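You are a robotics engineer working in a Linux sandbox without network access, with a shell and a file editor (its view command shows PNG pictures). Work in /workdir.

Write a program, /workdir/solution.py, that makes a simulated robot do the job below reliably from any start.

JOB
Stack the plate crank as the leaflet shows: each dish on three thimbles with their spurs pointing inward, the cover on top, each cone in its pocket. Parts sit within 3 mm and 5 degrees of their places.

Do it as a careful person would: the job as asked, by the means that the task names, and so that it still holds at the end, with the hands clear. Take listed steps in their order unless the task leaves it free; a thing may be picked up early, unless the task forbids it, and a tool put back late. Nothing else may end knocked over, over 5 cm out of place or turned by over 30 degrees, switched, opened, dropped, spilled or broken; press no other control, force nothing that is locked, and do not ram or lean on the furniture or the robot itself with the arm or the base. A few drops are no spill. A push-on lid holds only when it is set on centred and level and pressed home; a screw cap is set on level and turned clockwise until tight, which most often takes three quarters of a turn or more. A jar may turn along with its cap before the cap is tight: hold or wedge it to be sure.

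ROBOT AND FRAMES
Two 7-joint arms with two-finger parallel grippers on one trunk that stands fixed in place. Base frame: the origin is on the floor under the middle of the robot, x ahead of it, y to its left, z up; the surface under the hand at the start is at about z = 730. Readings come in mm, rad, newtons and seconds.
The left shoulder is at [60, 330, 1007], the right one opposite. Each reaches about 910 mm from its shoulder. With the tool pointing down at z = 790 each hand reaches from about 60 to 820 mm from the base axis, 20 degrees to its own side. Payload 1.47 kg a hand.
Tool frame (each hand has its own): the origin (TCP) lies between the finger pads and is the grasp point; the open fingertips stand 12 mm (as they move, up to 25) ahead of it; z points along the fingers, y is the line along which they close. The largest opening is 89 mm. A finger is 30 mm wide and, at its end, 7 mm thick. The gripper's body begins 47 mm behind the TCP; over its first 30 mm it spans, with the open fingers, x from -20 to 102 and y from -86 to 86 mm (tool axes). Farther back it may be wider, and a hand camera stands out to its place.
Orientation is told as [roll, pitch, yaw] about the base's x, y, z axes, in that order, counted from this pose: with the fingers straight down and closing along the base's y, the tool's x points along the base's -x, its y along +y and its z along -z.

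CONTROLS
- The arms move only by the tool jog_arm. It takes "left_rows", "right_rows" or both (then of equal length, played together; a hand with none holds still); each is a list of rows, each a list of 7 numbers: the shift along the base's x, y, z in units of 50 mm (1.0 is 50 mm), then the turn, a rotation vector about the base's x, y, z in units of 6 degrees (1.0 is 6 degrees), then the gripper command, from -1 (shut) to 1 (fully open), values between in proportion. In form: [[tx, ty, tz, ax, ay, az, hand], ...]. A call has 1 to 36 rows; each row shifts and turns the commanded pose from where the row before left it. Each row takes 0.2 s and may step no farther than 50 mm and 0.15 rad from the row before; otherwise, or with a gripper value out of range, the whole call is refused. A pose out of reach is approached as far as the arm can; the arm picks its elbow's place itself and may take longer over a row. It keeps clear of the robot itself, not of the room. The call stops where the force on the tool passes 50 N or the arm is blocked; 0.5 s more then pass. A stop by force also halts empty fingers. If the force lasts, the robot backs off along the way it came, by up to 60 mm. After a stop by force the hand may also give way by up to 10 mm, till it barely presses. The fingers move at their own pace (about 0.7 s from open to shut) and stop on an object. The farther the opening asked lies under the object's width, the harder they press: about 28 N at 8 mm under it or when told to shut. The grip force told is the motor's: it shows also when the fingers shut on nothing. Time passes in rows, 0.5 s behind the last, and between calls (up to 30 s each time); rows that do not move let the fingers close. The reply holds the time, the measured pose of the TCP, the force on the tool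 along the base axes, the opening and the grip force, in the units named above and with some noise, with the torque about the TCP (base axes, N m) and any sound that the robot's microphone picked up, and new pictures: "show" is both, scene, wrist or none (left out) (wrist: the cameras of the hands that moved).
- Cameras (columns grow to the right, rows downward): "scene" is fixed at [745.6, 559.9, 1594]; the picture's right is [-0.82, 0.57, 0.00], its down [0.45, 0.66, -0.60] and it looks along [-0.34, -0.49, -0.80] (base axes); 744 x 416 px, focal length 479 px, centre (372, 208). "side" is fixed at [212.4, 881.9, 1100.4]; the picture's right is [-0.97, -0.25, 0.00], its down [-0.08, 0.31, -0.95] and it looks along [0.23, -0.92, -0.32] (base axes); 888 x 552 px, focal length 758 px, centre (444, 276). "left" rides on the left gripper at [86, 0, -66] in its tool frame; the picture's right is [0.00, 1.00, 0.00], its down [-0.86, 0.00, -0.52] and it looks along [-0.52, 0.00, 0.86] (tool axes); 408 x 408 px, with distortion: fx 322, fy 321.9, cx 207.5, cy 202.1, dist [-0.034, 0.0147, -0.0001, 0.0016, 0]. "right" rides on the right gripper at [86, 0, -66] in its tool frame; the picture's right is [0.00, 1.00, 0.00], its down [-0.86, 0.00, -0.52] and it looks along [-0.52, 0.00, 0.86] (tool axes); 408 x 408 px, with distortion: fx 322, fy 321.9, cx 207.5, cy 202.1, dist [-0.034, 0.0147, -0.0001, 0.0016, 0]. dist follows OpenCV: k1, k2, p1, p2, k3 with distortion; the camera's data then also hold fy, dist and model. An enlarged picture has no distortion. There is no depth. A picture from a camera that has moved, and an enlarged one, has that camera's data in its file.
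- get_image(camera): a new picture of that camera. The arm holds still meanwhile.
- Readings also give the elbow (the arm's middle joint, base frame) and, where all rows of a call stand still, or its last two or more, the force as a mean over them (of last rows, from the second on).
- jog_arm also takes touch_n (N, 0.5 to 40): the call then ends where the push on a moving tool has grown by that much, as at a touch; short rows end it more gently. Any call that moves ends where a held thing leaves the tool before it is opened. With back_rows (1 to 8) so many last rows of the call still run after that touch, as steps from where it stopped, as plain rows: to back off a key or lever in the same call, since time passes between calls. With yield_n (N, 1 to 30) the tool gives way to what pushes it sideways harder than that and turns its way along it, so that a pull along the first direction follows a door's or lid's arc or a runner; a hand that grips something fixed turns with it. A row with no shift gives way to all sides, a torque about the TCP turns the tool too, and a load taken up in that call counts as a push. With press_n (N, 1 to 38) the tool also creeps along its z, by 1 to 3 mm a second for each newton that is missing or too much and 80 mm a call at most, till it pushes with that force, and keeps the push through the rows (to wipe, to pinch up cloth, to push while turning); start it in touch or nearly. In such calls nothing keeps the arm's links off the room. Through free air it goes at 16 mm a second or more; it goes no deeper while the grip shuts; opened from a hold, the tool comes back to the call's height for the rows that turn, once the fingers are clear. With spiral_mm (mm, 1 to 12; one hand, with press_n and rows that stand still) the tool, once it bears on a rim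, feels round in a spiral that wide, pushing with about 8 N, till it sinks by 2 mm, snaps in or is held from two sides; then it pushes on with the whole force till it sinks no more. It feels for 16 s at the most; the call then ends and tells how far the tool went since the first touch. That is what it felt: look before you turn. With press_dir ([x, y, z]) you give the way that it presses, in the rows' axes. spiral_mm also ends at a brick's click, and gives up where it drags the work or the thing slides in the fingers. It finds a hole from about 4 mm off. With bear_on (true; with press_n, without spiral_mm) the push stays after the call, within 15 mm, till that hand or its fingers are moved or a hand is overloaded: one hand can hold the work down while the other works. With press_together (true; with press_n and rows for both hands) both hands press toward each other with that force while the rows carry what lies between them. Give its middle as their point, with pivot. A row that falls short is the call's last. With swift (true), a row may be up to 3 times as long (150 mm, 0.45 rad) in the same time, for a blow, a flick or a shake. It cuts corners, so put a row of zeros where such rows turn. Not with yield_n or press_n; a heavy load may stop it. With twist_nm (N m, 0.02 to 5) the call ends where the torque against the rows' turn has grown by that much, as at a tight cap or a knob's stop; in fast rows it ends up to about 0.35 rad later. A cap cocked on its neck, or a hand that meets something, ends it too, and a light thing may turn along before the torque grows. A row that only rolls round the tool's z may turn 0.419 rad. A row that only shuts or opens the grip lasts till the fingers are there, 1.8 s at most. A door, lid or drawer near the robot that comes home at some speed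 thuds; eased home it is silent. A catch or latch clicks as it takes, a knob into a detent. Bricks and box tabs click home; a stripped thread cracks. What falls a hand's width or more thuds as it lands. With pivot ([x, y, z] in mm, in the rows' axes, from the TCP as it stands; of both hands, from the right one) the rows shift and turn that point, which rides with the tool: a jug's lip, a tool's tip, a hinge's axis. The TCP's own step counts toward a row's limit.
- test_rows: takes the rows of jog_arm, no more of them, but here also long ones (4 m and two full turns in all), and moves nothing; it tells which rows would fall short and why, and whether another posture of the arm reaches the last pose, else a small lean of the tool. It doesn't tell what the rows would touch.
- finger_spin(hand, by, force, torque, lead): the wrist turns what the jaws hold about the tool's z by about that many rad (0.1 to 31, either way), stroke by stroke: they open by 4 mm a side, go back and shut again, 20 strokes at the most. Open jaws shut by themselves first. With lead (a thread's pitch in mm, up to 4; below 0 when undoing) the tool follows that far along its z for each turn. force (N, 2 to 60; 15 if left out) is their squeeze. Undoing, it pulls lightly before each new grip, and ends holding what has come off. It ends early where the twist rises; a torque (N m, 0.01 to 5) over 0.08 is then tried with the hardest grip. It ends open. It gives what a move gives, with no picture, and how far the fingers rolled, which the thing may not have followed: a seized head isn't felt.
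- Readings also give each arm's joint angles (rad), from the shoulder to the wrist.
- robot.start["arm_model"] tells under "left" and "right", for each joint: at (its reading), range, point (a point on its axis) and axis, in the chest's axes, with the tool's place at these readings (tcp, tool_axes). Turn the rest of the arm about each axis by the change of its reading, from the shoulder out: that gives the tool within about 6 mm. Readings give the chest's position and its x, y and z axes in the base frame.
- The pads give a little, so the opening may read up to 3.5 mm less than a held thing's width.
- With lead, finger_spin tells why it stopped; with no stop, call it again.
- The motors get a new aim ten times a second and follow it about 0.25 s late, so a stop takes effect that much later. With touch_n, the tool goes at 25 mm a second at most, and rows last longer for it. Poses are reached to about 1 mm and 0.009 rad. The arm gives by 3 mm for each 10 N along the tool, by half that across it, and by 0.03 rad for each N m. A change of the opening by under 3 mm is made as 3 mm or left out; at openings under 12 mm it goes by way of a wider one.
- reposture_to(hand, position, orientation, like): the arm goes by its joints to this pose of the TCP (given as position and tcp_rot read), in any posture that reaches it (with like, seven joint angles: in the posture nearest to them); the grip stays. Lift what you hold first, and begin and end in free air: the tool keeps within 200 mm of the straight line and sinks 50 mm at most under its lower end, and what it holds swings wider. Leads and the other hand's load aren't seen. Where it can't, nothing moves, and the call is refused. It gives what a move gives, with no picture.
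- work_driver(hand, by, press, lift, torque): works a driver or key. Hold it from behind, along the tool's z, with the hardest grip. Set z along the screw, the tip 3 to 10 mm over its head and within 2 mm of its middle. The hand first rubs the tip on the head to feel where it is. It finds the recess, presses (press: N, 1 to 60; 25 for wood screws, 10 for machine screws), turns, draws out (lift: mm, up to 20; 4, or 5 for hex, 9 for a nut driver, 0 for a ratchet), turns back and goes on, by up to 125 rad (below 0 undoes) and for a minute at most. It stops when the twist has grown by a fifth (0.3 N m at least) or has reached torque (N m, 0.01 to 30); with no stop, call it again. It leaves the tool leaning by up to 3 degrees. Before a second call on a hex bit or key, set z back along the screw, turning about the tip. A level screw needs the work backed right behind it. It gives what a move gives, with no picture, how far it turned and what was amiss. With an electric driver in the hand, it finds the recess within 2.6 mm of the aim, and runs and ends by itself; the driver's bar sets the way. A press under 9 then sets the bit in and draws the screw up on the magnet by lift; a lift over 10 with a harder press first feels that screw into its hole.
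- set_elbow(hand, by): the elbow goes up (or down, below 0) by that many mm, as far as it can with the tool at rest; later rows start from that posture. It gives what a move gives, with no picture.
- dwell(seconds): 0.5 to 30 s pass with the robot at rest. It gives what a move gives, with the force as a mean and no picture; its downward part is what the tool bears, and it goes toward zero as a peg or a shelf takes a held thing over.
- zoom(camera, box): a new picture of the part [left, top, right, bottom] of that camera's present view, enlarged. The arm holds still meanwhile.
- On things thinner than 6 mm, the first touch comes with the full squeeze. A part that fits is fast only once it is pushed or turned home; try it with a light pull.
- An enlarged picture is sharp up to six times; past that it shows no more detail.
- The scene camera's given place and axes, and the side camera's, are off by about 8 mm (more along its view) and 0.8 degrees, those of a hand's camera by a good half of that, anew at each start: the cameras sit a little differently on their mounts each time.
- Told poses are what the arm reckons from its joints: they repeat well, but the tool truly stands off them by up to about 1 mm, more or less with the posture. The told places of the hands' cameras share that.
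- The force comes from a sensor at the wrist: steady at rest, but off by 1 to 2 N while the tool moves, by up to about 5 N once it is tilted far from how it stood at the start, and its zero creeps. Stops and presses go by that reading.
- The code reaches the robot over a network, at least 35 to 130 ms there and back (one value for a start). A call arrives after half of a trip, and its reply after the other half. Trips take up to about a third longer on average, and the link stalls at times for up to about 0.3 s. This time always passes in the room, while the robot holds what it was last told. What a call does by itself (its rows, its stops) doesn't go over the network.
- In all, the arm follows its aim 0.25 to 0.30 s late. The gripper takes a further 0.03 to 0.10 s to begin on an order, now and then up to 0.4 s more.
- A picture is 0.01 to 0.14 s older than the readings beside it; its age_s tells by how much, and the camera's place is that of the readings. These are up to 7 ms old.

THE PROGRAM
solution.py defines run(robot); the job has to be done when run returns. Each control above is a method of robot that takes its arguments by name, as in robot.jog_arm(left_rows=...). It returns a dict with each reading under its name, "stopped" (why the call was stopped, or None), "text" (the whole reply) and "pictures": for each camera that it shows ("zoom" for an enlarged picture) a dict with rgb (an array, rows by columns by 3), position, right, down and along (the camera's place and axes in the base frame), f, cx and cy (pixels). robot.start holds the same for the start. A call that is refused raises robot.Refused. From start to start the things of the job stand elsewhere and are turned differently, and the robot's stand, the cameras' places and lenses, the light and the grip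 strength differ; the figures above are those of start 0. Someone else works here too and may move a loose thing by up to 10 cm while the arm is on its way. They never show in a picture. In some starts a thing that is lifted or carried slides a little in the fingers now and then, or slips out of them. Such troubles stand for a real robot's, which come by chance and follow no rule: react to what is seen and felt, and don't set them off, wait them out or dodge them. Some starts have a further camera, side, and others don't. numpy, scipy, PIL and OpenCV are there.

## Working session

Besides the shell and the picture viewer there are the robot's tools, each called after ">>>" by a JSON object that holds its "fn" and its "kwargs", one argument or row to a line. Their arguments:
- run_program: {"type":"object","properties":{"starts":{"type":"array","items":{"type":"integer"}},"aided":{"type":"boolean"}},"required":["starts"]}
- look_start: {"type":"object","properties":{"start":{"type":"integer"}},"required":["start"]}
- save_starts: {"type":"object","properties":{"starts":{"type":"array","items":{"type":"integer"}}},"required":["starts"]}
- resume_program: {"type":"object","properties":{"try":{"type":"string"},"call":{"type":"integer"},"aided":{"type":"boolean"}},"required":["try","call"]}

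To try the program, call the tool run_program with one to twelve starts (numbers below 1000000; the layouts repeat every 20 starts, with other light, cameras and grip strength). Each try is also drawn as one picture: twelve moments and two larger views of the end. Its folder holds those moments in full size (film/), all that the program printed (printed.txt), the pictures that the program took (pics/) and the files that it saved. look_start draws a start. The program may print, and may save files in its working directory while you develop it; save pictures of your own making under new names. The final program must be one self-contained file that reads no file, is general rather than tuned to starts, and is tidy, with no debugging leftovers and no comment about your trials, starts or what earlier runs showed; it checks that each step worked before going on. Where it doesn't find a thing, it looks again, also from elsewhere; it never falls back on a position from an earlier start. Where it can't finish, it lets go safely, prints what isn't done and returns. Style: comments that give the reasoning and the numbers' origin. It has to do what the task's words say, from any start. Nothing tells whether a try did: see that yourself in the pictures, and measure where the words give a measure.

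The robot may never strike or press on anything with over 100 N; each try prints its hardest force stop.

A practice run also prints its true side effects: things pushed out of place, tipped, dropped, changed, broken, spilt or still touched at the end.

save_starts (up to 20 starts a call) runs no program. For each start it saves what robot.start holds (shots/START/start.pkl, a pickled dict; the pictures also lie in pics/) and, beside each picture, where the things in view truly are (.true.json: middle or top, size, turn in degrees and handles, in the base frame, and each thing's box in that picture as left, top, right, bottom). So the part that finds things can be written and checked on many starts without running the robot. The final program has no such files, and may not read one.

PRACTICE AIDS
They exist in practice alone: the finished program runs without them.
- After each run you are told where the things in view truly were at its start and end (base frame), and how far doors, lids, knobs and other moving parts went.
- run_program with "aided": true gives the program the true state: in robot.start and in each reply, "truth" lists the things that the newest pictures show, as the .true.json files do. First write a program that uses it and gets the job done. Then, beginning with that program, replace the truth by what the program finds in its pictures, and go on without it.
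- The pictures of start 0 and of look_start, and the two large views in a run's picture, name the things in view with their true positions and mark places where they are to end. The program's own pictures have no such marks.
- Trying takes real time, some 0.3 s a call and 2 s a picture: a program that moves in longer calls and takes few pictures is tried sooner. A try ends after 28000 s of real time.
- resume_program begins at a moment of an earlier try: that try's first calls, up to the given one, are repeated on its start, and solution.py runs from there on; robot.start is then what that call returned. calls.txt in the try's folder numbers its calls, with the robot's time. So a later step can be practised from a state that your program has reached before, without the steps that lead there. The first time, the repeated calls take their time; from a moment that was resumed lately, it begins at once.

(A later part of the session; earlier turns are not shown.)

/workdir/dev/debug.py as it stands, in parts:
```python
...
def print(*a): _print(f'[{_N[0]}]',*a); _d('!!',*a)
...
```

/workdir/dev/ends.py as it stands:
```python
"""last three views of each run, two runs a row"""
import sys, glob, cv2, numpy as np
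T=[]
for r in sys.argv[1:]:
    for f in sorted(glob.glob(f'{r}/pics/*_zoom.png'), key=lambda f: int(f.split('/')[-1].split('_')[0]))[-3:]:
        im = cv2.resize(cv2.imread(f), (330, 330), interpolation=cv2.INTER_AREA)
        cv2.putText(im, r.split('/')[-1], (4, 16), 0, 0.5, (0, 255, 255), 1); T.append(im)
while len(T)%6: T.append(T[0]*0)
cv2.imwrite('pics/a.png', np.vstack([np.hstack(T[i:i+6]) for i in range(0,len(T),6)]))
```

View /workdir/pics/a.png

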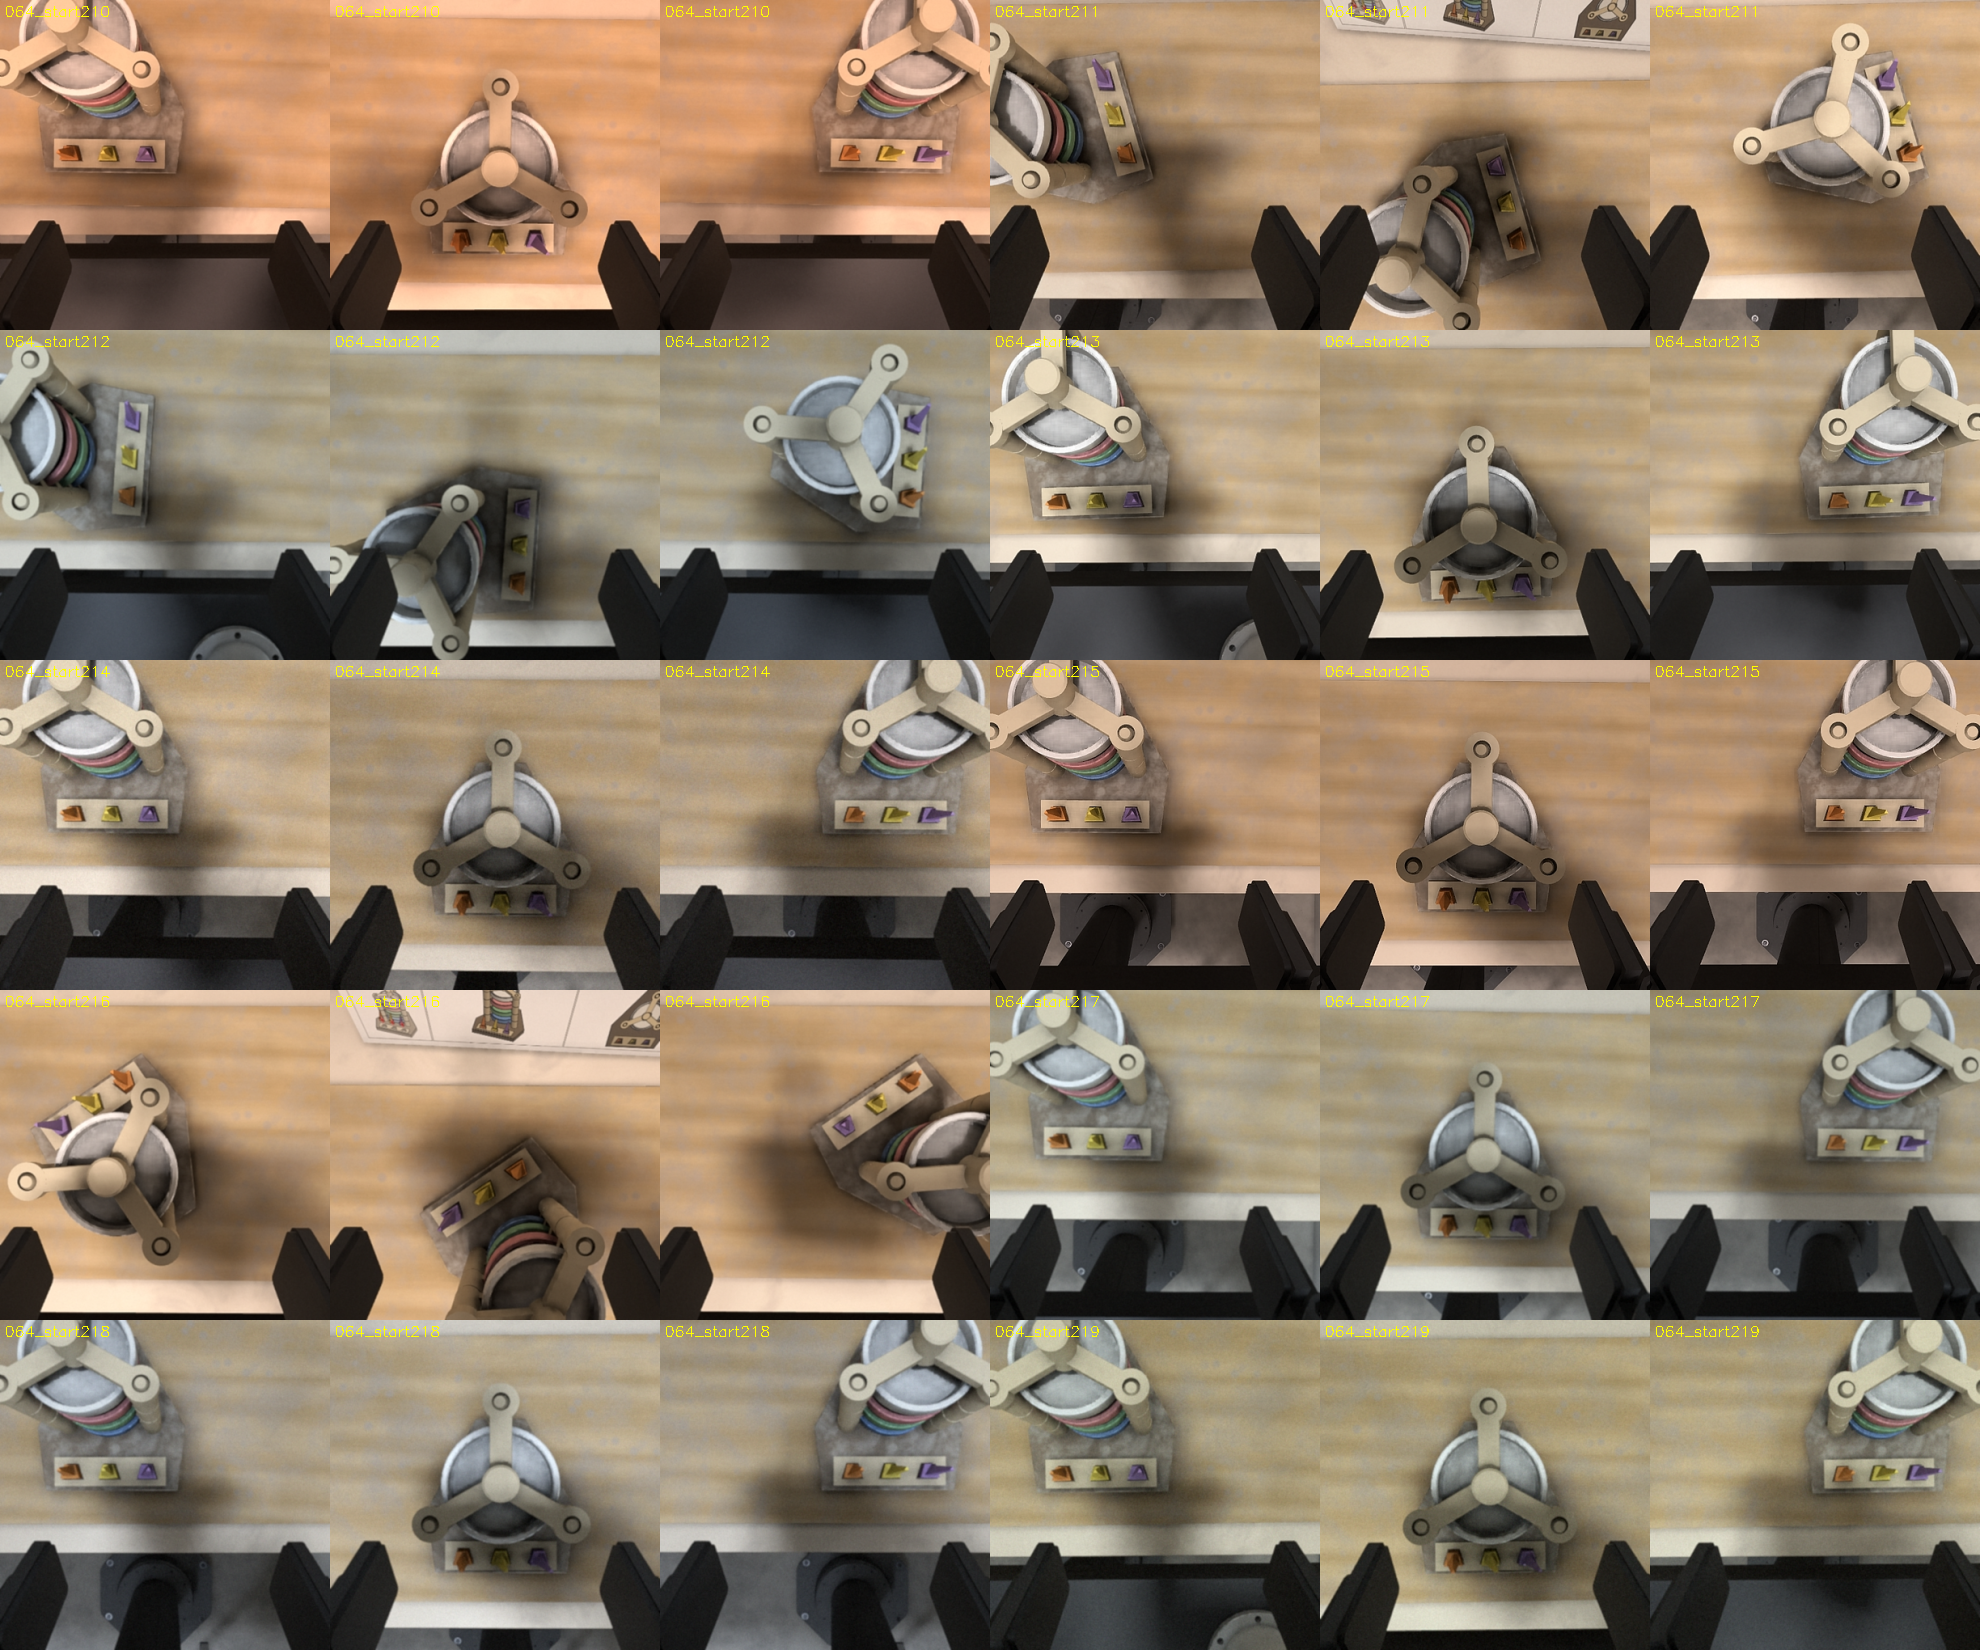

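>>> {"fn": "run_program", "kwargs": {
  "starts": [220,221,222,223,224,225,226,227,228,229]
}}

```text
start 220: the program ran to its end; ended at 839 s after 576 calls; force stops 0; side effects: none; picture: runs/065_start220/film.png
truly, at the start (base frame, mm): crank base middle [466.0, -35.0, 754.0], turned -90.0 degrees; kiln thimble middle [376.0, -196.0, 761.0], turned 95.0 degrees; kiln thimble middle [453.0, -201.0, 761.0], turned 132.0 degrees; kiln thimble middle [541.0, -159.0, 761.0], turned 118.0 degrees; glazed dish middle [379.0, 321.0, 750.0], turned -54.0 degrees; kiln thimble middle [352.0, -288.0, 761.0], turned 169.0 degrees; kiln thimble middle [592.0, -229.0, 761.0], turned -114.0 degrees; kiln thimble middle [469.0, -285.0, 761.0], turned 169.0 degrees; glazed dish middle [515.0, 155.0, 750.0], turned -90.0 degrees; kiln thimble middle [589.0, -347.0, 761.0], turned 171.0 degrees; kiln thimble middle [674.0, -374.0, 761.0], turned -115.0 degrees; kiln thimble middle [654.0, -290.0, 761.0], turned 19.0 degrees; glazed dish middle [390.0, 155.0, 750.0], turned -90.0 degrees; kiln thimble middle [466.0, -356.0, 761.0], turned 71.0 degrees; kiln thimble middle [452.0, -415.0, 761.0], turned 115.0 degrees; kiln thimble middle [403.0, -295.0, 761.0], turned 171.0 degrees
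truly, at the end (base frame, mm): crank base middle [467.0, -35.0, 754.0], turned -90.0 degrees; kiln thimble middle [456.0, 8.0, 777.0], turned -150.0 degrees; kiln thimble middle [530.0, -35.0, 777.0], turned 90.0 degrees; kiln thimble middle [457.0, -77.0, 777.0], turned -30.0 degrees; glazed dish middle [481.0, -34.0, 775.0], turned -162.0 degrees; kiln thimble middle [457.0, -77.0, 837.0], turned -30.0 degrees; kiln thimble middle [456.0, -77.0, 807.0], turned -30.0 degrees; kiln thimble middle [530.0, -36.0, 807.0], turned 90.0 degrees; glazed dish middle [481.0, -35.0, 805.0], turned -134.0 degrees; kiln thimble middle [457.0, 7.0, 837.0], turned -150.0 degrees; kiln thimble middle [458.0, 7.0, 867.0], turned -150.0 degrees; kiln thimble middle [531.0, -36.0, 837.0], turned 89.0 degrees; glazed dish middle [481.0, -36.0, 835.0], turned -164.0 degrees; kiln thimble middle [457.0, -77.0, 867.0], turned -29.0 degrees; kiln thimble middle [531.0, -36.0, 867.0], turned 90.0 degrees; kiln thimble middle [457.0, 8.0, 807.0], turned -150.0 degrees
The crank is stacked.

start 221: the program ran to its end; ended at 811 s after 534 calls; force stops 0; side effects: none; picture: runs/065_start221/film.png
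truly, at the start (base frame, mm): crank base middle [376.0, 40.0, 754.0], turned 93.0 degrees; kiln thimble middle [245.0, -158.0, 761.0], turned 15.0 degrees; kiln thimble middle [383.0, -91.0, 761.0], turned -19.0 degrees; kiln thimble middle [266.0, -88.0, 761.0], turned 95.0 degrees; glazed dish middle [267.0, 408.0, 750.0], turned 108.0 degrees; kiln thimble middle [297.0, -219.0, 761.0], turned 39.0 degrees; kiln thimble middle [355.0, -224.0, 761.0], turned 143.0 degrees; kiln thimble middle [458.0, -222.0, 761.0], turned 43.0 degrees; glazed dish middle [415.0, 205.0, 750.0], turned -90.0 degrees; kiln thimble middle [277.0, -293.0, 761.0], turned 117.0 degrees; kiln thimble middle [366.0, -317.0, 761.0], turned 118.0 degrees; kiln thimble middle [475.0, -372.0, 761.0], turned 77.0 degrees; glazed dish middle [290.0, 205.0, 750.0], turned -90.0 degrees; kiln thimble middle [567.0, -304.0, 761.0], turned 158.0 degrees; kiln thimble middle [280.0, -383.0, 761.0], turned 134.0 degrees; kiln thimble middle [557.0, -389.0, 761.0], turned 78.0 degrees
truly, at the end (base frame, mm): crank base middle [376.0, 40.0, 754.0], turned 92.0 degrees; kiln thimble middle [388.0, -2.0, 777.0], turned 33.0 degrees; kiln thimble middle [384.0, 83.0, 777.0], turned 153.0 degrees; kiln thimble middle [312.0, 38.0, 777.0], turned -87.0 degrees; glazed dish middle [361.0, 39.0, 775.0], turned 111.0 degrees; kiln thimble middle [313.0, 38.0, 807.0], turned -87.0 degrees; kiln thimble middle [384.0, 83.0, 807.0], turned 153.0 degrees; kiln thimble middle [388.0, -2.0, 807.0], turned 32.0 degrees; glazed dish middle [362.0, 39.0, 805.0], turned 168.0 degrees; kiln thimble middle [384.0, 83.0, 837.0], turned 153.0 degrees; kiln thimble middle [313.0, 38.0, 837.0], turned -87.0 degrees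; kiln thimble middle [313.0, 38.0, 867.0], turned -88.0 degrees; glazed dish middle [361.0, 39.0, 835.0], turned -162.0 degrees; kiln thimble middle [387.0, -2.0, 837.0], turned 33.0 degrees; kiln thimble middle [383.0, 82.0, 867.0], turned 153.0 degrees; kiln thimble middle [388.0, -2.0, 867.0], turned 32.0 degrees
The crank is stacked.

start 222: the program ran to its end; ended at 921 s after 592 calls; force stops 0; side effects: none; picture: runs/065_start222/film.png
truly, at the start (base frame, mm): crank base middle [417.0, -185.0, 754.0], turned -90.0 degrees; kiln thimble middle [319.0, -329.0, 761.0], turned 140.0 degrees; kiln thimble middle [430.0, -365.0, 761.0], turned 27.0 degrees; kiln thimble middle [498.0, -370.0, 761.0], turned 96.0 degrees; glazed dish middle [285.0, 110.0, 750.0], turned 180.0 degrees; kiln thimble middle [327.0, -419.0, 761.0], turned 106.0 degrees; kiln thimble middle [405.0, -424.0, 761.0], turned 143.0 degrees; kiln thimble middle [478.0, -423.0, 761.0], turned 130.0 degrees; glazed dish middle [465.0, 5.0, 750.0], turned -90.0 degrees; kiln thimble middle [625.0, -480.0, 761.0], turned -79.0 degrees; kiln thimble middle [323.0, -556.0, 761.0], turned 140.0 degrees; kiln thimble middle [463.0, -492.0, 761.0], turned -158.0 degrees; glazed dish middle [340.0, 5.0, 750.0], turned -90.0 degrees; kiln thimble middle [588.0, -575.0, 761.0], turned -109.0 degrees; kiln thimble middle [330.0, -471.0, 761.0], turned 49.0 degrees; kiln thimble middle [452.0, -576.0, 761.0], turned 177.0 degrees
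truly, at the end (base frame, mm): crank base middle [425.0, -137.0, 754.0], turned -94.0 degrees; kiln thimble middle [412.0, -179.0, 777.0], turned -33.0 degrees; kiln thimble middle [488.0, -141.0, 777.0], turned 86.0 degrees; kiln thimble middle [417.0, -94.0, 777.0], turned -153.0 degrees; glazed dish middle [439.0, -138.0, 775.0], turned 55.0 degrees; kiln thimble middle [418.0, -94.0, 807.0], turned -154.0 degrees; kiln thimble middle [413.0, -179.0, 807.0], turned -33.0 degrees; kiln thimble middle [488.0, -141.0, 807.0], turned 86.0 degrees; glazed dish middle [440.0, -138.0, 805.0], turned -92.0 degrees; kiln thimble middle [418.0, -94.0, 837.0], turned -154.0 degrees; kiln thimble middle [413.0, -179.0, 867.0], turned -33.0 degrees; kiln thimble middle [413.0, -178.0, 837.0], turned -33.0 degrees; glazed dish middle [440.0, -139.0, 835.0], turned -139.0 degrees; kiln thimble middle [418.0, -94.0, 867.0], turned -154.0 degrees; kiln thimble middle [488.0, -142.0, 837.0], turned 86.0 degrees; kiln thimble middle [489.0, -142.0, 867.0], turned 86.0 degrees
Looking again: the views of the base disagree.
The crank is stacked.

start 223: the program ran to its end; ended at 818 s after 568 calls; force stops 0; side effects: none; picture: runs/065_start223/film.png
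truly, at the start (base frame, mm): crank base middle [454.0, -104.0, 754.0], turned -7.0 degrees; kiln thimble middle [355.0, -343.0, 761.0], turned 145.0 degrees; kiln thimble middle [374.0, -284.0, 761.0], turned 82.0 degrees; kiln thimble middle [597.0, -171.0, 761.0], turned -117.0 degrees; glazed dish middle [382.0, 233.0, 750.0], turned 90.0 degrees; kiln thimble middle [406.0, -359.0, 761.0], turned -7.0 degrees; kiln thimble middle [476.0, -363.0, 761.0], turned 12.0 degrees; kiln thimble middle [535.0, -302.0, 761.0], turned 143.0 degrees; glazed dish middle [524.0, 59.0, 750.0], turned -91.0 degrees; kiln thimble middle [374.0, -436.0, 761.0], turned 116.0 degrees; kiln thimble middle [506.0, -439.0, 761.0], turned 172.0 degrees; kiln thimble middle [627.0, -540.0, 761.0], turned 152.0 degrees; glazed dish middle [399.0, 62.0, 750.0], turned -91.0 degrees; kiln thimble middle [556.0, -435.0, 761.0], turned 161.0 degrees; kiln thimble middle [662.0, -460.0, 761.0], turned -104.0 degrees; kiln thimble middle [340.0, -515.0, 761.0], turned 163.0 degrees
truly, at the end (base frame, mm): crank base middle [454.0, -104.0, 754.0], turned -7.0 degrees; kiln thimble middle [495.0, -119.0, 807.0], turned 54.0 degrees; kiln thimble middle [463.0, -41.0, 777.0], turned 172.0 degrees; kiln thimble middle [495.0, -119.0, 777.0], turned 52.0 degrees; glazed dish middle [456.0, -90.0, 775.0], turned 38.0 degrees; kiln thimble middle [463.0, -42.0, 807.0], turned 173.0 degrees; kiln thimble middle [411.0, -110.0, 807.0], turned -68.0 degrees; kiln thimble middle [411.0, -109.0, 777.0], turned -67.0 degrees; glazed dish middle [456.0, -90.0, 805.0], turned -158.0 degrees; kiln thimble middle [463.0, -42.0, 837.0], turned 173.0 degrees; kiln thimble middle [496.0, -119.0, 837.0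], turned 52.0 degrees; kiln thimble middle [411.0, -109.0, 867.0], turned -67.0 degrees; glazed dish middle [456.0, -90.0, 835.0], turned 127.0 degrees; kiln thimble middle [411.0, -109.0, 837.0], turned -67.0 degrees; kiln thimble middle [495.0, -120.0, 867.0], turned 52.0 degrees; kiln thimble middle [463.0, -42.0, 867.0], turned 172.0 degrees
Trying again: the thimble isn't where it was seen.
The crank is stacked.

start 224: the program ran to its end; ended at 809 s after 554 calls; force stops 0; side effects: none; picture: runs/065_start224/film.png
truly, at the start (base frame, mm): crank base middle [495.0, -95.0, 754.0], turned 21.0 degrees; kiln thimble middle [426.0, -246.0, 761.0], turned 95.0 degrees; kiln thimble middle [637.0, -69.0, 761.0], turned -178.0 degrees; kiln thimble middle [585.0, -320.0, 761.0], turned -168.0 degrees; glazed dish middle [431.0, 301.0, 750.0], turned 8.0 degrees; kiln thimble middle [647.0, -296.0, 761.0], turned -119.0 degrees; kiln thimble middle [501.0, -282.0, 761.0], turned 173.0 degrees; kiln thimble middle [483.0, -339.0, 761.0], turned 157.0 degrees; glazed dish middle [565.0, 105.0, 750.0], turned -90.0 degrees; kiln thimble middle [411.0, -376.0, 761.0], turned 151.0 degrees; kiln thimble middle [507.0, -405.0, 761.0], turned 103.0 degrees; kiln thimble middle [558.0, -412.0, 761.0], turned -169.0 degrees; glazed dish middle [440.0, 105.0, 750.0], turned -90.0 degrees; kiln thimble middle [411.0, -472.0, 761.0], turned -132.0 degrees; kiln thimble middle [652.0, -350.0, 761.0], turned -140.0 degrees; kiln thimble middle [602.0, -437.0, 761.0], turned -168.0 degrees
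truly, at the end (base frame, mm): crank base middle [496.0, -95.0, 754.0], turned 21.0 degrees; kiln thimble middle [539.0, -90.0, 777.0], turned 81.0 degrees; kiln thimble middle [539.0, -90.0, 807.0], turned 81.0 degrees; glazed dish middle [491.0, -82.0, 775.0], turned 28.0 degrees; kiln thimble middle [460.0, -120.0, 807.0], turned -39.0 degrees; kiln thimble middle [460.0, -120.0, 777.0], turned -38.0 degrees; kiln thimble middle [473.0, -36.0, 807.0], turned -158.0 degrees; glazed dish middle [490.0, -82.0, 805.0], turned -24.0 degrees; kiln thimble middle [539.0, -90.0, 837.0], turned 81.0 degrees; kiln thimble middle [460.0, -119.0, 837.0], turned -39.0 degrees; kiln thimble middle [539.0, -90.0, 867.0], turned 81.0 degrees; glazed dish middle [490.0, -82.0, 835.0], turned -173.0 degrees; kiln thimble middle [460.0, -120.0, 867.0], turned -38.0 degrees; kiln thimble middle [473.0, -36.0, 837.0], turned -159.0 degrees; kiln thimble middle [474.0, -36.0, 867.0], turned -159.0 degrees; glazed dish middle [491.0, -82.0, 865.0], turned -47.0 degrees
The crank is stacked.

start 225: the program ran to its end; ended at 819 s after 558 calls; force stops 0; side effects: none; picture: runs/065_start225/film.png
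truly, at the start (base frame, mm): crank base middle [366.0, -85.0, 754.0], turned -90.0 degrees; kiln thimble middle [415.0, -220.0, 761.0], turned 8.0 degrees; kiln thimble middle [353.0, -251.0, 761.0], turned 132.0 degrees; kiln thimble middle [486.0, -217.0, 761.0], turned -135.0 degrees; glazed dish middle [257.0, 261.0, 750.0], turned -89.0 degrees; kiln thimble middle [292.0, -297.0, 761.0], turned 115.0 degrees; kiln thimble middle [375.0, -316.0, 761.0], turned 90.0 degrees; kiln thimble middle [438.0, -308.0, 761.0], turned 63.0 degrees; glazed dish middle [415.0, 105.0, 750.0], turned -90.0 degrees; kiln thimble middle [277.0, -393.0, 761.0], turned 117.0 degrees; kiln thimble middle [463.0, -443.0, 761.0], turned 130.0 degrees; kiln thimble middle [549.0, -381.0, 761.0], turned -22.0 degrees; glazed dish middle [301.0, 98.0, 750.0], turned -173.0 degrees; kiln thimble middle [239.0, -479.0, 761.0], turned -122.0 degrees; kiln thimble middle [353.0, -440.0, 761.0], turned -52.0 degrees; kiln thimble middle [439.0, -376.0, 761.0], turned 165.0 degrees
truly, at the end (base frame, mm): crank base middle [367.0, -85.0, 754.0], turned -90.0 degrees; kiln thimble middle [357.0, -127.0, 777.0], turned -31.0 degrees; kiln thimble middle [357.0, -42.0, 777.0], turned -150.0 degrees; kiln thimble middle [431.0, -85.0, 777.0], turned 90.0 degrees; glazed dish middle [381.0, -84.0, 775.0], turned 151.0 degrees; kiln thimble middle [356.0, -127.0, 807.0], turned -29.0 degrees; kiln thimble middle [431.0, -84.0, 807.0], turned 89.0 degrees; kiln thimble middle [357.0, -42.0, 807.0], turned -150.0 degrees; glazed dish middle [382.0, -84.0, 805.0], turned -118.0 degrees; kiln thimble middle [431.0, -84.0, 837.0], turned 90.0 degrees; kiln thimble middle [431.0, -84.0,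 867.0], turned 90.0 degrees; kiln thimble middle [357.0, -42.0, 837.0], turned -150.0 degrees; glazed dish middle [381.0, -84.0, 835.0], turned -143.0 degrees; kiln thimble middle [358.0, -42.0, 867.0], turned -150.0 degrees; kiln thimble middle [357.0, -127.0, 867.0], turned -30.0 degrees; kiln thimble middle [357.0, -126.0, 837.0], turned -29.0 degrees
The crank is stacked.

start 226: the program ran to its end; ended at 952 s after 610 calls; force stops 0; side effects: none; picture: runs/065_start226/film.png
truly, at the start (base frame, mm): crank base middle [416.0, -85.0, 754.0], turned -90.0 degrees; kiln thimble middle [322.0, -271.0, 761.0], turned -113.0 degrees; kiln thimble middle [410.0, -226.0, 761.0], turned -128.0 degrees; kiln thimble middle [481.0, -220.0, 761.0], turned 55.0 degrees; glazed dish middle [327.0, 261.0, 750.0], turned 134.0 degrees; kiln thimble middle [421.0, -329.0, 761.0], turned -107.0 degrees; kiln thimble middle [544.0, -178.0, 761.0], turned -154.0 degrees; kiln thimble middle [495.0, -301.0, 761.0], turned 134.0 degrees; glazed dish middle [590.0, 43.0, 750.0], turned 23.0 degrees; kiln thimble middle [288.0, -433.0, 761.0], turned 153.0 degrees; kiln thimble middle [400.0, -408.0, 761.0], turned 78.0 degrees; kiln thimble middle [308.0, -364.0, 761.0], turned 46.0 degrees; glazed dish middle [340.0, 105.0, 750.0], turned -90.0 degrees; kiln thimble middle [323.0, -491.0, 761.0], turned -164.0 degrees; kiln thimble middle [402.0, -465.0, 761.0], turned 115.0 degrees; kiln thimble middle [547.0, -460.0, 761.0], turned 58.0 degrees
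truly, at the end (base frame, mm): crank base middle [417.0, -85.0, 754.0], turned -90.0 degrees; kiln thimble middle [407.0, -127.0, 807.0], turned -29.0 degrees; kiln thimble middle [480.0, -85.0, 777.0], turned 90.0 degrees; kiln thimble middle [407.0, -42.0, 777.0], turned -150.0 degrees; glazed dish middle [431.0, -85.0, 775.0], turned -32.0 degrees; kiln thimble middle [407.0, -43.0, 807.0], turned -150.0 degrees; kiln thimble middle [406.0, -127.0, 777.0], turned -30.0 degrees; kiln thimble middle [480.0, -85.0, 807.0], turned 91.0 degrees; glazed dish middle [431.0, -85.0, 805.0], turned 69.0 degrees; kiln thimble middle [407.0, -43.0, 837.0], turned -149.0 degrees; kiln thimble middle [480.0, -85.0, 837.0], turned 89.0 degrees; kiln thimble middle [407.0, -127.0, 837.0], turned -30.0 degrees; glazed dish middle [432.0, -85.0, 835.0], turned -119.0 degrees; kiln thimble middle [408.0, -42.0, 867.0], turned -150.0 degrees; kiln thimble middle [407.0, -127.0, 867.0], turned -30.0 degrees; kiln thimble middle [480.0, -85.0, 867.0], turned 90.0 degrees
Trying again: the fingers met something 10 mm above the pink dish.
Trying again: the pink dish isn't where it was seen.
The crank is stacked.

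start 227: the program ran to its end; ended at 940 s after 626 calls; force stops 0; side effects: none; picture: runs/065_start227/film.png
truly, at the start (base frame, mm): crank base middle [542.0, -58.0, 754.0], turned -176.0 degrees; kiln thimble middle [403.0, -33.0, 761.0], turned 156.0 degrees; kiln thimble middle [359.0, -205.0, 761.0], turned 56.0 degrees; kiln thimble middle [426.0, -235.0, 761.0], turned 15.0 degrees; glazed dish middle [390.0, 235.0, 750.0], turned -90.0 degrees; kiln thimble middle [354.0, -97.0, 761.0], turned 4.0 degrees; kiln thimble middle [515.0, -243.0, 761.0], turned 91.0 degrees; kiln thimble middle [401.0, -143.0, 761.0], turned 173.0 degrees; glazed dish middle [515.0, 105.0, 750.0], turned -90.0 degrees; kiln thimble middle [381.0, -377.0, 761.0], turned 162.0 degrees; kiln thimble middle [491.0, -492.0, 761.0], turned 162.0 degrees; kiln thimble middle [654.0, -387.0, 761.0], turned 95.0 degrees; glazed dish middle [390.0, 105.0, 750.0], turned -90.0 degrees; kiln thimble middle [404.0, -481.0, 761.0], turned 178.0 degrees; kiln thimble middle [514.0, -346.0, 761.0], turned 18.0 degrees; kiln thimble middle [559.0, -433.0, 761.0], turned -160.0 degrees
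truly, at the end (base frame, mm): crank base middle [542.0, -58.0, 754.0], turned -176.0 degrees; kiln thimble middle [500.0, -51.0, 777.0], turned -116.0 degrees; kiln thimble middle [584.0, -44.0, 807.0], turned 124.0 degrees; kiln thimble middle [548.0, -121.0, 807.0], turned 4.0 degrees; glazed dish middle [543.0, -73.0, 775.0], turned -129.0 degrees; kiln thimble middle [500.0, -51.0, 807.0], turned -116.0 degrees; kiln thimble middle [584.0, -45.0, 777.0], turned 125.0 degrees; kiln thimble middle [547.0, -122.0, 777.0], turned 4.0 degrees; glazed dish middle [544.0, -72.0, 805.0], turned -144.0 degrees; kiln thimble middle [547.0, -121.0, 837.0], turned 5.0 degrees; kiln thimble middle [547.0, -121.0, 867.0], turned 5.0 degrees; kiln thimble middle [584.0, -45.0, 837.0], turned 125.0 degrees; glazed dish middle [544.0, -73.0, 835.0], turned -132.0 degrees; kiln thimble middle [584.0, -45.0, 867.0], turned 125.0 degrees; kiln thimble middle [500.0, -52.0, 837.0], turned -116.0 degrees; kiln thimble middle [501.0, -51.0, 867.0], turned -115.0 degrees
Trying again: the left hand ended 10 mm from its goal (stopped in row 4 (left hand): the held thing left the tool; the commanded pose is now the measured one).
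Trying again: the yellow cone isn't where it was seen.
The crank is stacked.

start 228: the program ran to its end; ended at 1061 s after 698 calls; force stops 0; side effects: none; picture: runs/065_start228/film.png
truly, at the start (base frame, mm): crank base middle [496.0, -13.0, 754.0], turned 92.0 degrees; kiln thimble middle [426.0, -196.0, 761.0], turned 95.0 degrees; kiln thimble middle [501.0, -169.0, 761.0], turned -69.0 degrees; kiln thimble middle [598.0, -173.0, 761.0], turned 144.0 degrees; glazed dish middle [427.0, 309.0, 750.0], turned -81.0 degrees; kiln thimble middle [426.0, -269.0, 761.0], turned 106.0 degrees; kiln thimble middle [505.0, -274.0, 761.0], turned 143.0 degrees; kiln thimble middle [644.0, -72.0, 761.0], turned 179.0 degrees; glazed dish middle [679.0, 144.0, 750.0], turned -5.0 degrees; kiln thimble middle [385.0, -347.0, 761.0], turned 35.0 degrees; kiln thimble middle [486.0, -336.0, 761.0], turned 168.0 degrees; kiln thimble middle [698.0, -444.0, 761.0], turned 123.0 degrees; glazed dish middle [440.0, 155.0, 750.0], turned -90.0 degrees; kiln thimble middle [623.0, -359.0, 761.0], turned -6.0 degrees; kiln thimble middle [721.0, -292.0, 761.0], turned -70.0 degrees; kiln thimble middle [523.0, -441.0, 761.0], turned 129.0 degrees
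truly, at the end (base frame, mm): crank base middle [496.0, -13.0, 754.0], turned 92.0 degrees; kiln thimble middle [507.0, -55.0, 777.0], turned 33.0 degrees; kiln thimble middle [503.0, 30.0, 777.0], turned 152.0 degrees; kiln thimble middle [504.0, 29.0, 807.0], turned 153.0 degrees; glazed dish middle [481.0, -14.0, 775.0], turned -65.0 degrees; kiln thimble middle [508.0, -55.0, 807.0], turned 32.0 degrees; kiln thimble middle [432.0, -15.0, 807.0], turned -87.0 degrees; kiln thimble middle [433.0, -16.0, 777.0], turned -88.0 degrees; glazed dish middle [481.0, -14.0, 805.0], turned 25.0 degrees; kiln thimble middle [432.0, -16.0, 837.0], turned -89.0 degrees; kiln thimble middle [503.0, 29.0, 837.0], turned 153.0 degrees; kiln thimble middle [507.0, -55.0, 867.0], turned 33.0 degrees; glazed dish middle [480.0, -14.0, 835.0], turned -117.0 degrees; kiln thimble middle [503.0, 30.0, 867.0], turned 152.0 degrees; kiln thimble middle [508.0, -55.0, 837.0], turned 32.0 degrees; kiln thimble middle [432.0, -15.0, 867.0], turned -87.0 degrees
Trying again: the blue dish isn't where it was seen.
The crank is stacked.

start 229: the program ran to its end; ended at 958 s after 615 calls; force stops 0; side effects: none; picture: runs/065_start229/film.png
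truly, at the start (base frame, mm): crank base middle [456.0, -170.0, 754.0], turned -80.0 degrees; kiln thimble middle [314.0, -321.0, 761.0], turned 178.0 degrees; kiln thimble middle [403.0, -310.0, 761.0], turned 133.0 degrees; kiln thimble middle [476.0, -307.0, 761.0], turned 120.0 degrees; glazed dish middle [328.0, 273.0, 750.0], turned 99.0 degrees; kiln thimble middle [326.0, -379.0, 761.0], turned 107.0 degrees; kiln thimble middle [405.0, -383.0, 761.0], turned 144.0 degrees; kiln thimble middle [478.0, -381.0, 761.0], turned 131.0 degrees; glazed dish middle [564.0, 1.0, 750.0], turned -172.0 degrees; kiln thimble middle [328.0, -452.0, 761.0], turned 118.0 degrees; kiln thimble middle [398.0, -446.0, 761.0], turned 128.0 degrees; kiln thimble middle [593.0, -503.0, 761.0], turned -70.0 degrees; glazed dish middle [349.0, 13.0, 750.0], turned -74.0 degrees; kiln thimble middle [329.0, -526.0, 761.0], turned 129.0 degrees; kiln thimble middle [432.0, -533.0, 761.0], turned 96.0 degrees; kiln thimble middle [534.0, -535.0, 761.0], turned -62.0 degrees
truly, at the end (base frame, mm): crank base middle [456.0, -170.0, 754.0], turned -80.0 degrees; kiln thimble middle [440.0, -129.0, 777.0], turned -140.0 degrees; kiln thimble middle [519.0, -160.0, 777.0], turned 99.0 degrees; kiln thimble middle [454.0, -213.0, 777.0], turned -20.0 degrees; glazed dish middle [470.0, -167.0, 775.0], turned -56.0 degrees; kiln thimble middle [519.0, -160.0, 807.0], turned 100.0 degrees; kiln thimble middle [453.0, -213.0, 807.0], turned -19.0 degrees; kiln thimble middle [440.0, -129.0, 807.0], turned -140.0 degrees; glazed dish middle [470.0, -168.0, 805.0], turned -177.0 degrees; kiln thimble middle [519.0, -160.0, 837.0], turned 99.0 degrees; kiln thimble middle [453.0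, -214.0, 837.0], turned -20.0 degrees; kiln thimble middle [440.0, -130.0, 837.0], turned -141.0 degrees; glazed dish middle [471.0, -169.0, 835.0], turned -94.0 degrees; kiln thimble middle [441.0, -130.0, 867.0], turned -141.0 degrees; kiln thimble middle [454.0, -214.0, 867.0], turned -21.0 degrees; kiln thimble middle [519.0, -160.0, 867.0], turned 100.0 degrees
Trying again: the thimble isn't where it was seen.
Trying again: the thimble isn't where it was seen.
The crank is stacked.
```

```bash
cd /workdir && python3 dev/ends.py runs/065_* && md5sum solution.py runs/06[45]_*/solution.py | awk '{print $1}' | sort | uniq -c
```

```text
     21 4c2aa51c281f8da5f4726824a4eb2181
```

View /workdir/pics/a.png

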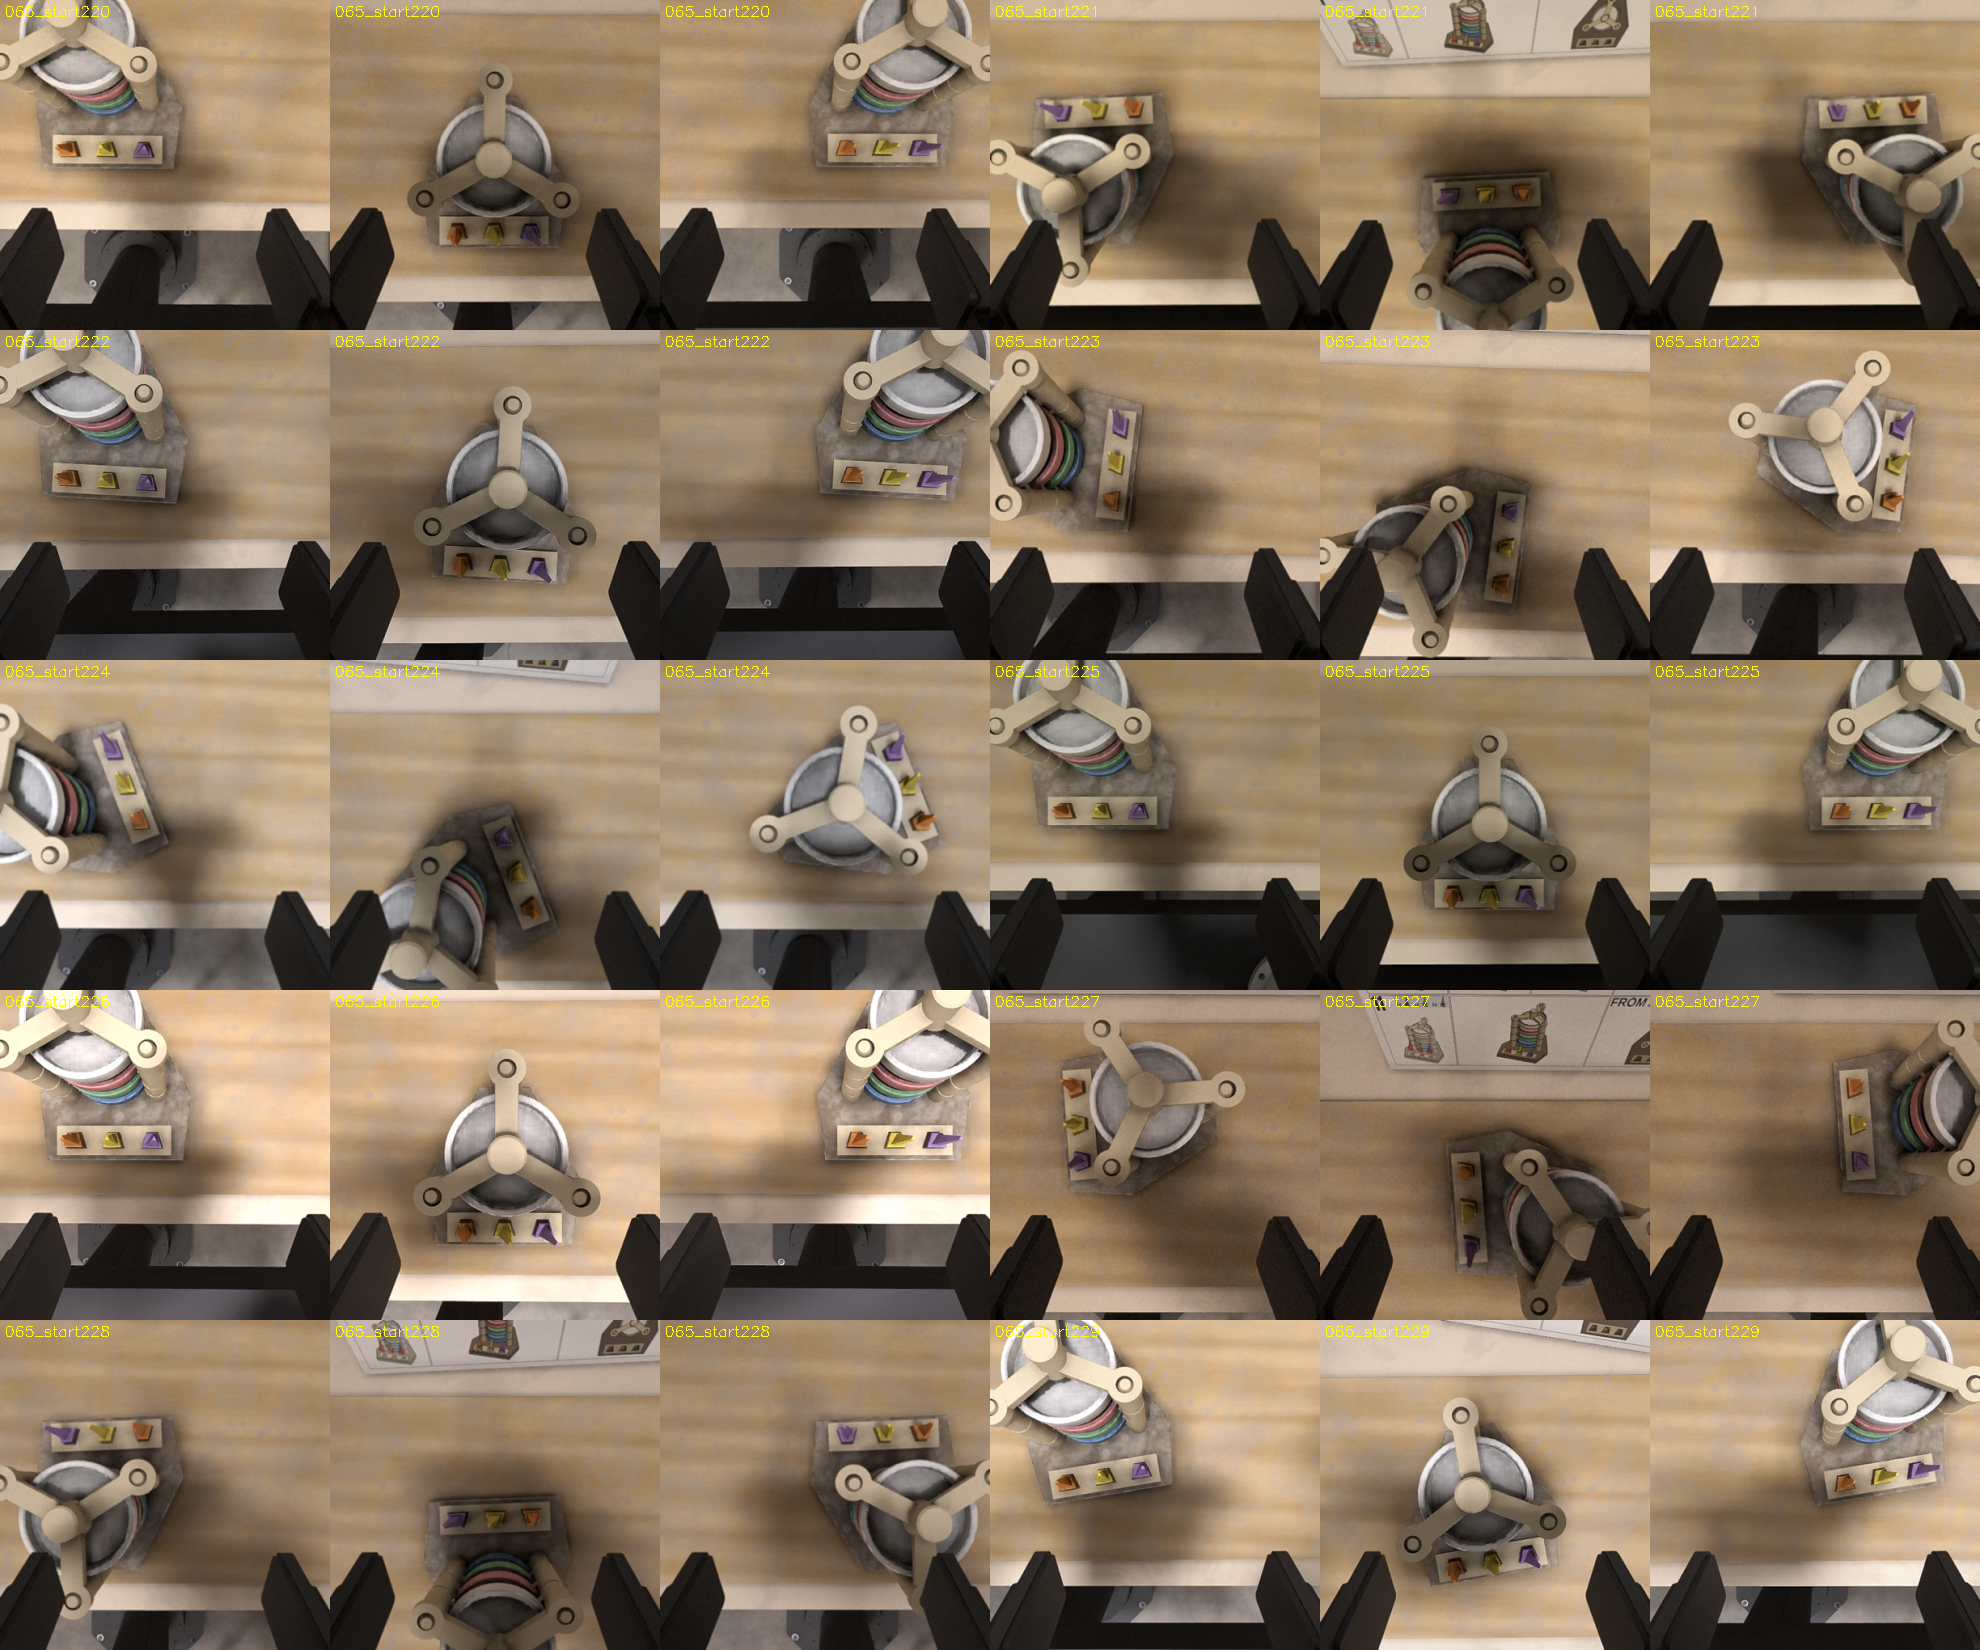

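```bash
cd /workdir && head -3 runs/065_start227/calls.txt | cut -c1-300; grep -n -i "left the tool\|thud" runs/06[45]_*/calls.txt | cut -c1-260; python3 - <<'E'
import glob,cv2,numpy as np
def z(r): return sorted(glob.glob(f'runs/{r}/pics/*_zoom.png'), key=lambda f:int(f.split('/')[-1].split('_')[0]))
for r in ('064_start213','065_start222','065_start226','065_start227'):
    print(r,[int(f.split('/')[-1].split('_')[0]) for f in z(r)])
E
cat dev/lib.py | head -30
```

```text
1 1.4 s set_elbow
2 4.8 s jog_arm
3 8.5 s jog_arm
064_start213 [13, 17, 20, 24, 28, 33, 47, 51, 55, 58, 63, 72, 77, 81, 88, 101, 104, 108, 112, 118, 126, 132, 138, 147, 154, 161, 171, 178, 187, 198, 205, 217, 226, 232, 237, 243, 253, 259, 266, 276, 283, 289, 299, 305, 310, 320, 327, 333, 343, 349, 356, 367, 373, 379, 387, 393, 401, 410, 416, 424, 433, 440, 448, 461, 467, 473, 482, 489, 497, 506, 513, 522, 533, 539, 546, 557, 564, 570, 580, 586, 589, 592, 594]
065_start222 [12, 16, 19, 24, 29, 33, 46, 51, 55, 58, 63, 66, 71, 82, 86, 90, 93, 98, 108, 113, 117, 122, 134, 138, 142, 146, 160, 168, 175, 181, 190, 197, 203, 213, 220, 226, 236, 243, 248, 257, 263, 270, 278, 285, 291, 301, 307, 312, 321, 327, 332, 341, 347, 356, 366, 373, 380, 385, 395, 401, 406, 416, 422, 428, 438, 444, 451, 461, 467, 473, 485, 491, 497, 507, 513, 518, 526, 533, 539, 550, 558, 565, 575, 582, 593, 617, 627, 633, 636, 638, 640]
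065_start226 [11, 16, 19, 23, 28, 34, 48, 53, 57, 60, 65, 74, 78, 81, 87, 99, 102, 106, 111, 126, 136, 142, 148, 155, 164, 170, 176, 186, 193, 201, 212, 218, 224, 231, 238, 244, 253, 259, 266, 277, 283, 289, 299, 305, 311, 319, 326, 332, 340, 347, 354, 365, 371, 376, 384, 387, 391, 395, 398, 401, 403, 406, 409, 412, 416, 426, 432, 438, 448, 454, 461, 471, 477, 486, 497, 503, 513, 524, 530, 535, 544, 550, 560, 571, 577, 584, 595, 601, 613, 636, 646, 652, 655, 657, 659]
065_start227 [11, 16, 19, 23, 27, 32, 45, 49, 54, 59, 63, 72, 76, 80, 83, 96, 100, 104, 108, 114, 122, 129, 133, 141, 149, 162, 174, 181, 187, 197, 204, 208, 216, 223, 229, 237, 243, 249, 258, 264, 271, 279, 286, 291, 300, 306, 313, 321, 323, 330, 336, 346, 352, 358, 368, 374, 381, 390, 396, 404, 413, 420, 427, 437, 444, 454, 465, 471, 476, 487, 489, 491, 495, 497, 500, 505, 514, 520, 530, 541, 547, 551, 555, 558, 562, 566, 571, 577, 581, 584, 587, 599, 601, 605, 607, 609, 615, 618, 621, 628, 639, 645, 653, 663, 669, 672, 674, 676]
import glob,pickle,json,sys,time,os
from PIL import Image
for _f in sorted(glob.glob('/workdir/src/*.py')): exec(compile(open(_f).read(),_f,'exec'))
def truth(s):
    t=json.load(open(glob.glob(f'/workdir/shots/{s%20}/pics/*scene.true.json')[0])); t=t if isinstance(t,list) else t.get('things',t)
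    out=[]
    for o in t:
        c=np.array(o['centre']); a=o['yaw']+90
        if 'base' in o['name']: out.append(Thing('base',flat(c[0],c[1],742,a-180)@pose((-14.5,0,0))))
        elif 'thimble' in o['name']: out.append(Thing('thimble',flat(c[0],c[1],742,a)@pose((-9,0,0))))
        else: out.append(Thing('dish',flat(c[0],c[1],742,0)))
    return out
def overlay(view,things,sc=1.0,label='',others=()):
    im=cv2.resize(view.rgb,None,fx=sc,fy=sc,interpolation=cv2.INTER_CUBIC if sc>=1 else cv2.INTER_AREA)
    m=cv2.resize(view.usable,im.shape[1::-1])>.5; im[cv2.morphologyEx(m.astype(np.uint8),cv2.MORPH_GRADIENT,np.ones((2,2)))>0]=(255,0,255)
    if things:
        e=Edges(view,things,others,1.25)
        if e.count:
            for u,w in zip((view.project(e.points)+.5)*sc-.5,e.nearest(.5)[1]): cv2.circle(im,tuple(np.round(u*16).astype(int).tolist()),11,(0,255,255) if w>.3 else (255,0,0),-1,cv2.LINE_AA,4)
    cv2.putText(im,label,(4,14),0,.45,(255,255,0),1); return im
def mont(ims,n,out='/workdir/pics/a.png'):
    ims=list(ims)
    while len(ims)%n: ims.append(0*ims[0])
    Image.fromarray(np.vstack([np.hstack(ims[i:i+n]) for i in range(0,len(ims),n)])).save(out)
def ps(T): return f'({T[0,3]:.1f},{T[1,3]:.1f},{T[2,3]:.1f}) yaw {yaw_of(T):.1f} tilt {tilt_of(T):.1f}'
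class FakeHand:
    dazzled=False
    def __init__(s,d): s.__dict__.update(d); s.opening=89; s.mount_doubt=1.5; s.lens=dict(f=322); s.offset=np.array([0,0,d.get('rise',0)]) if 'offset' not in d else d['offset']; s.cast=d.get('cast',np.zeros(2))
def mkview(h,v):
    C=v['told_tool']@h.told_mount; h.pose=pose(h.offset)@v['told_tool']
```

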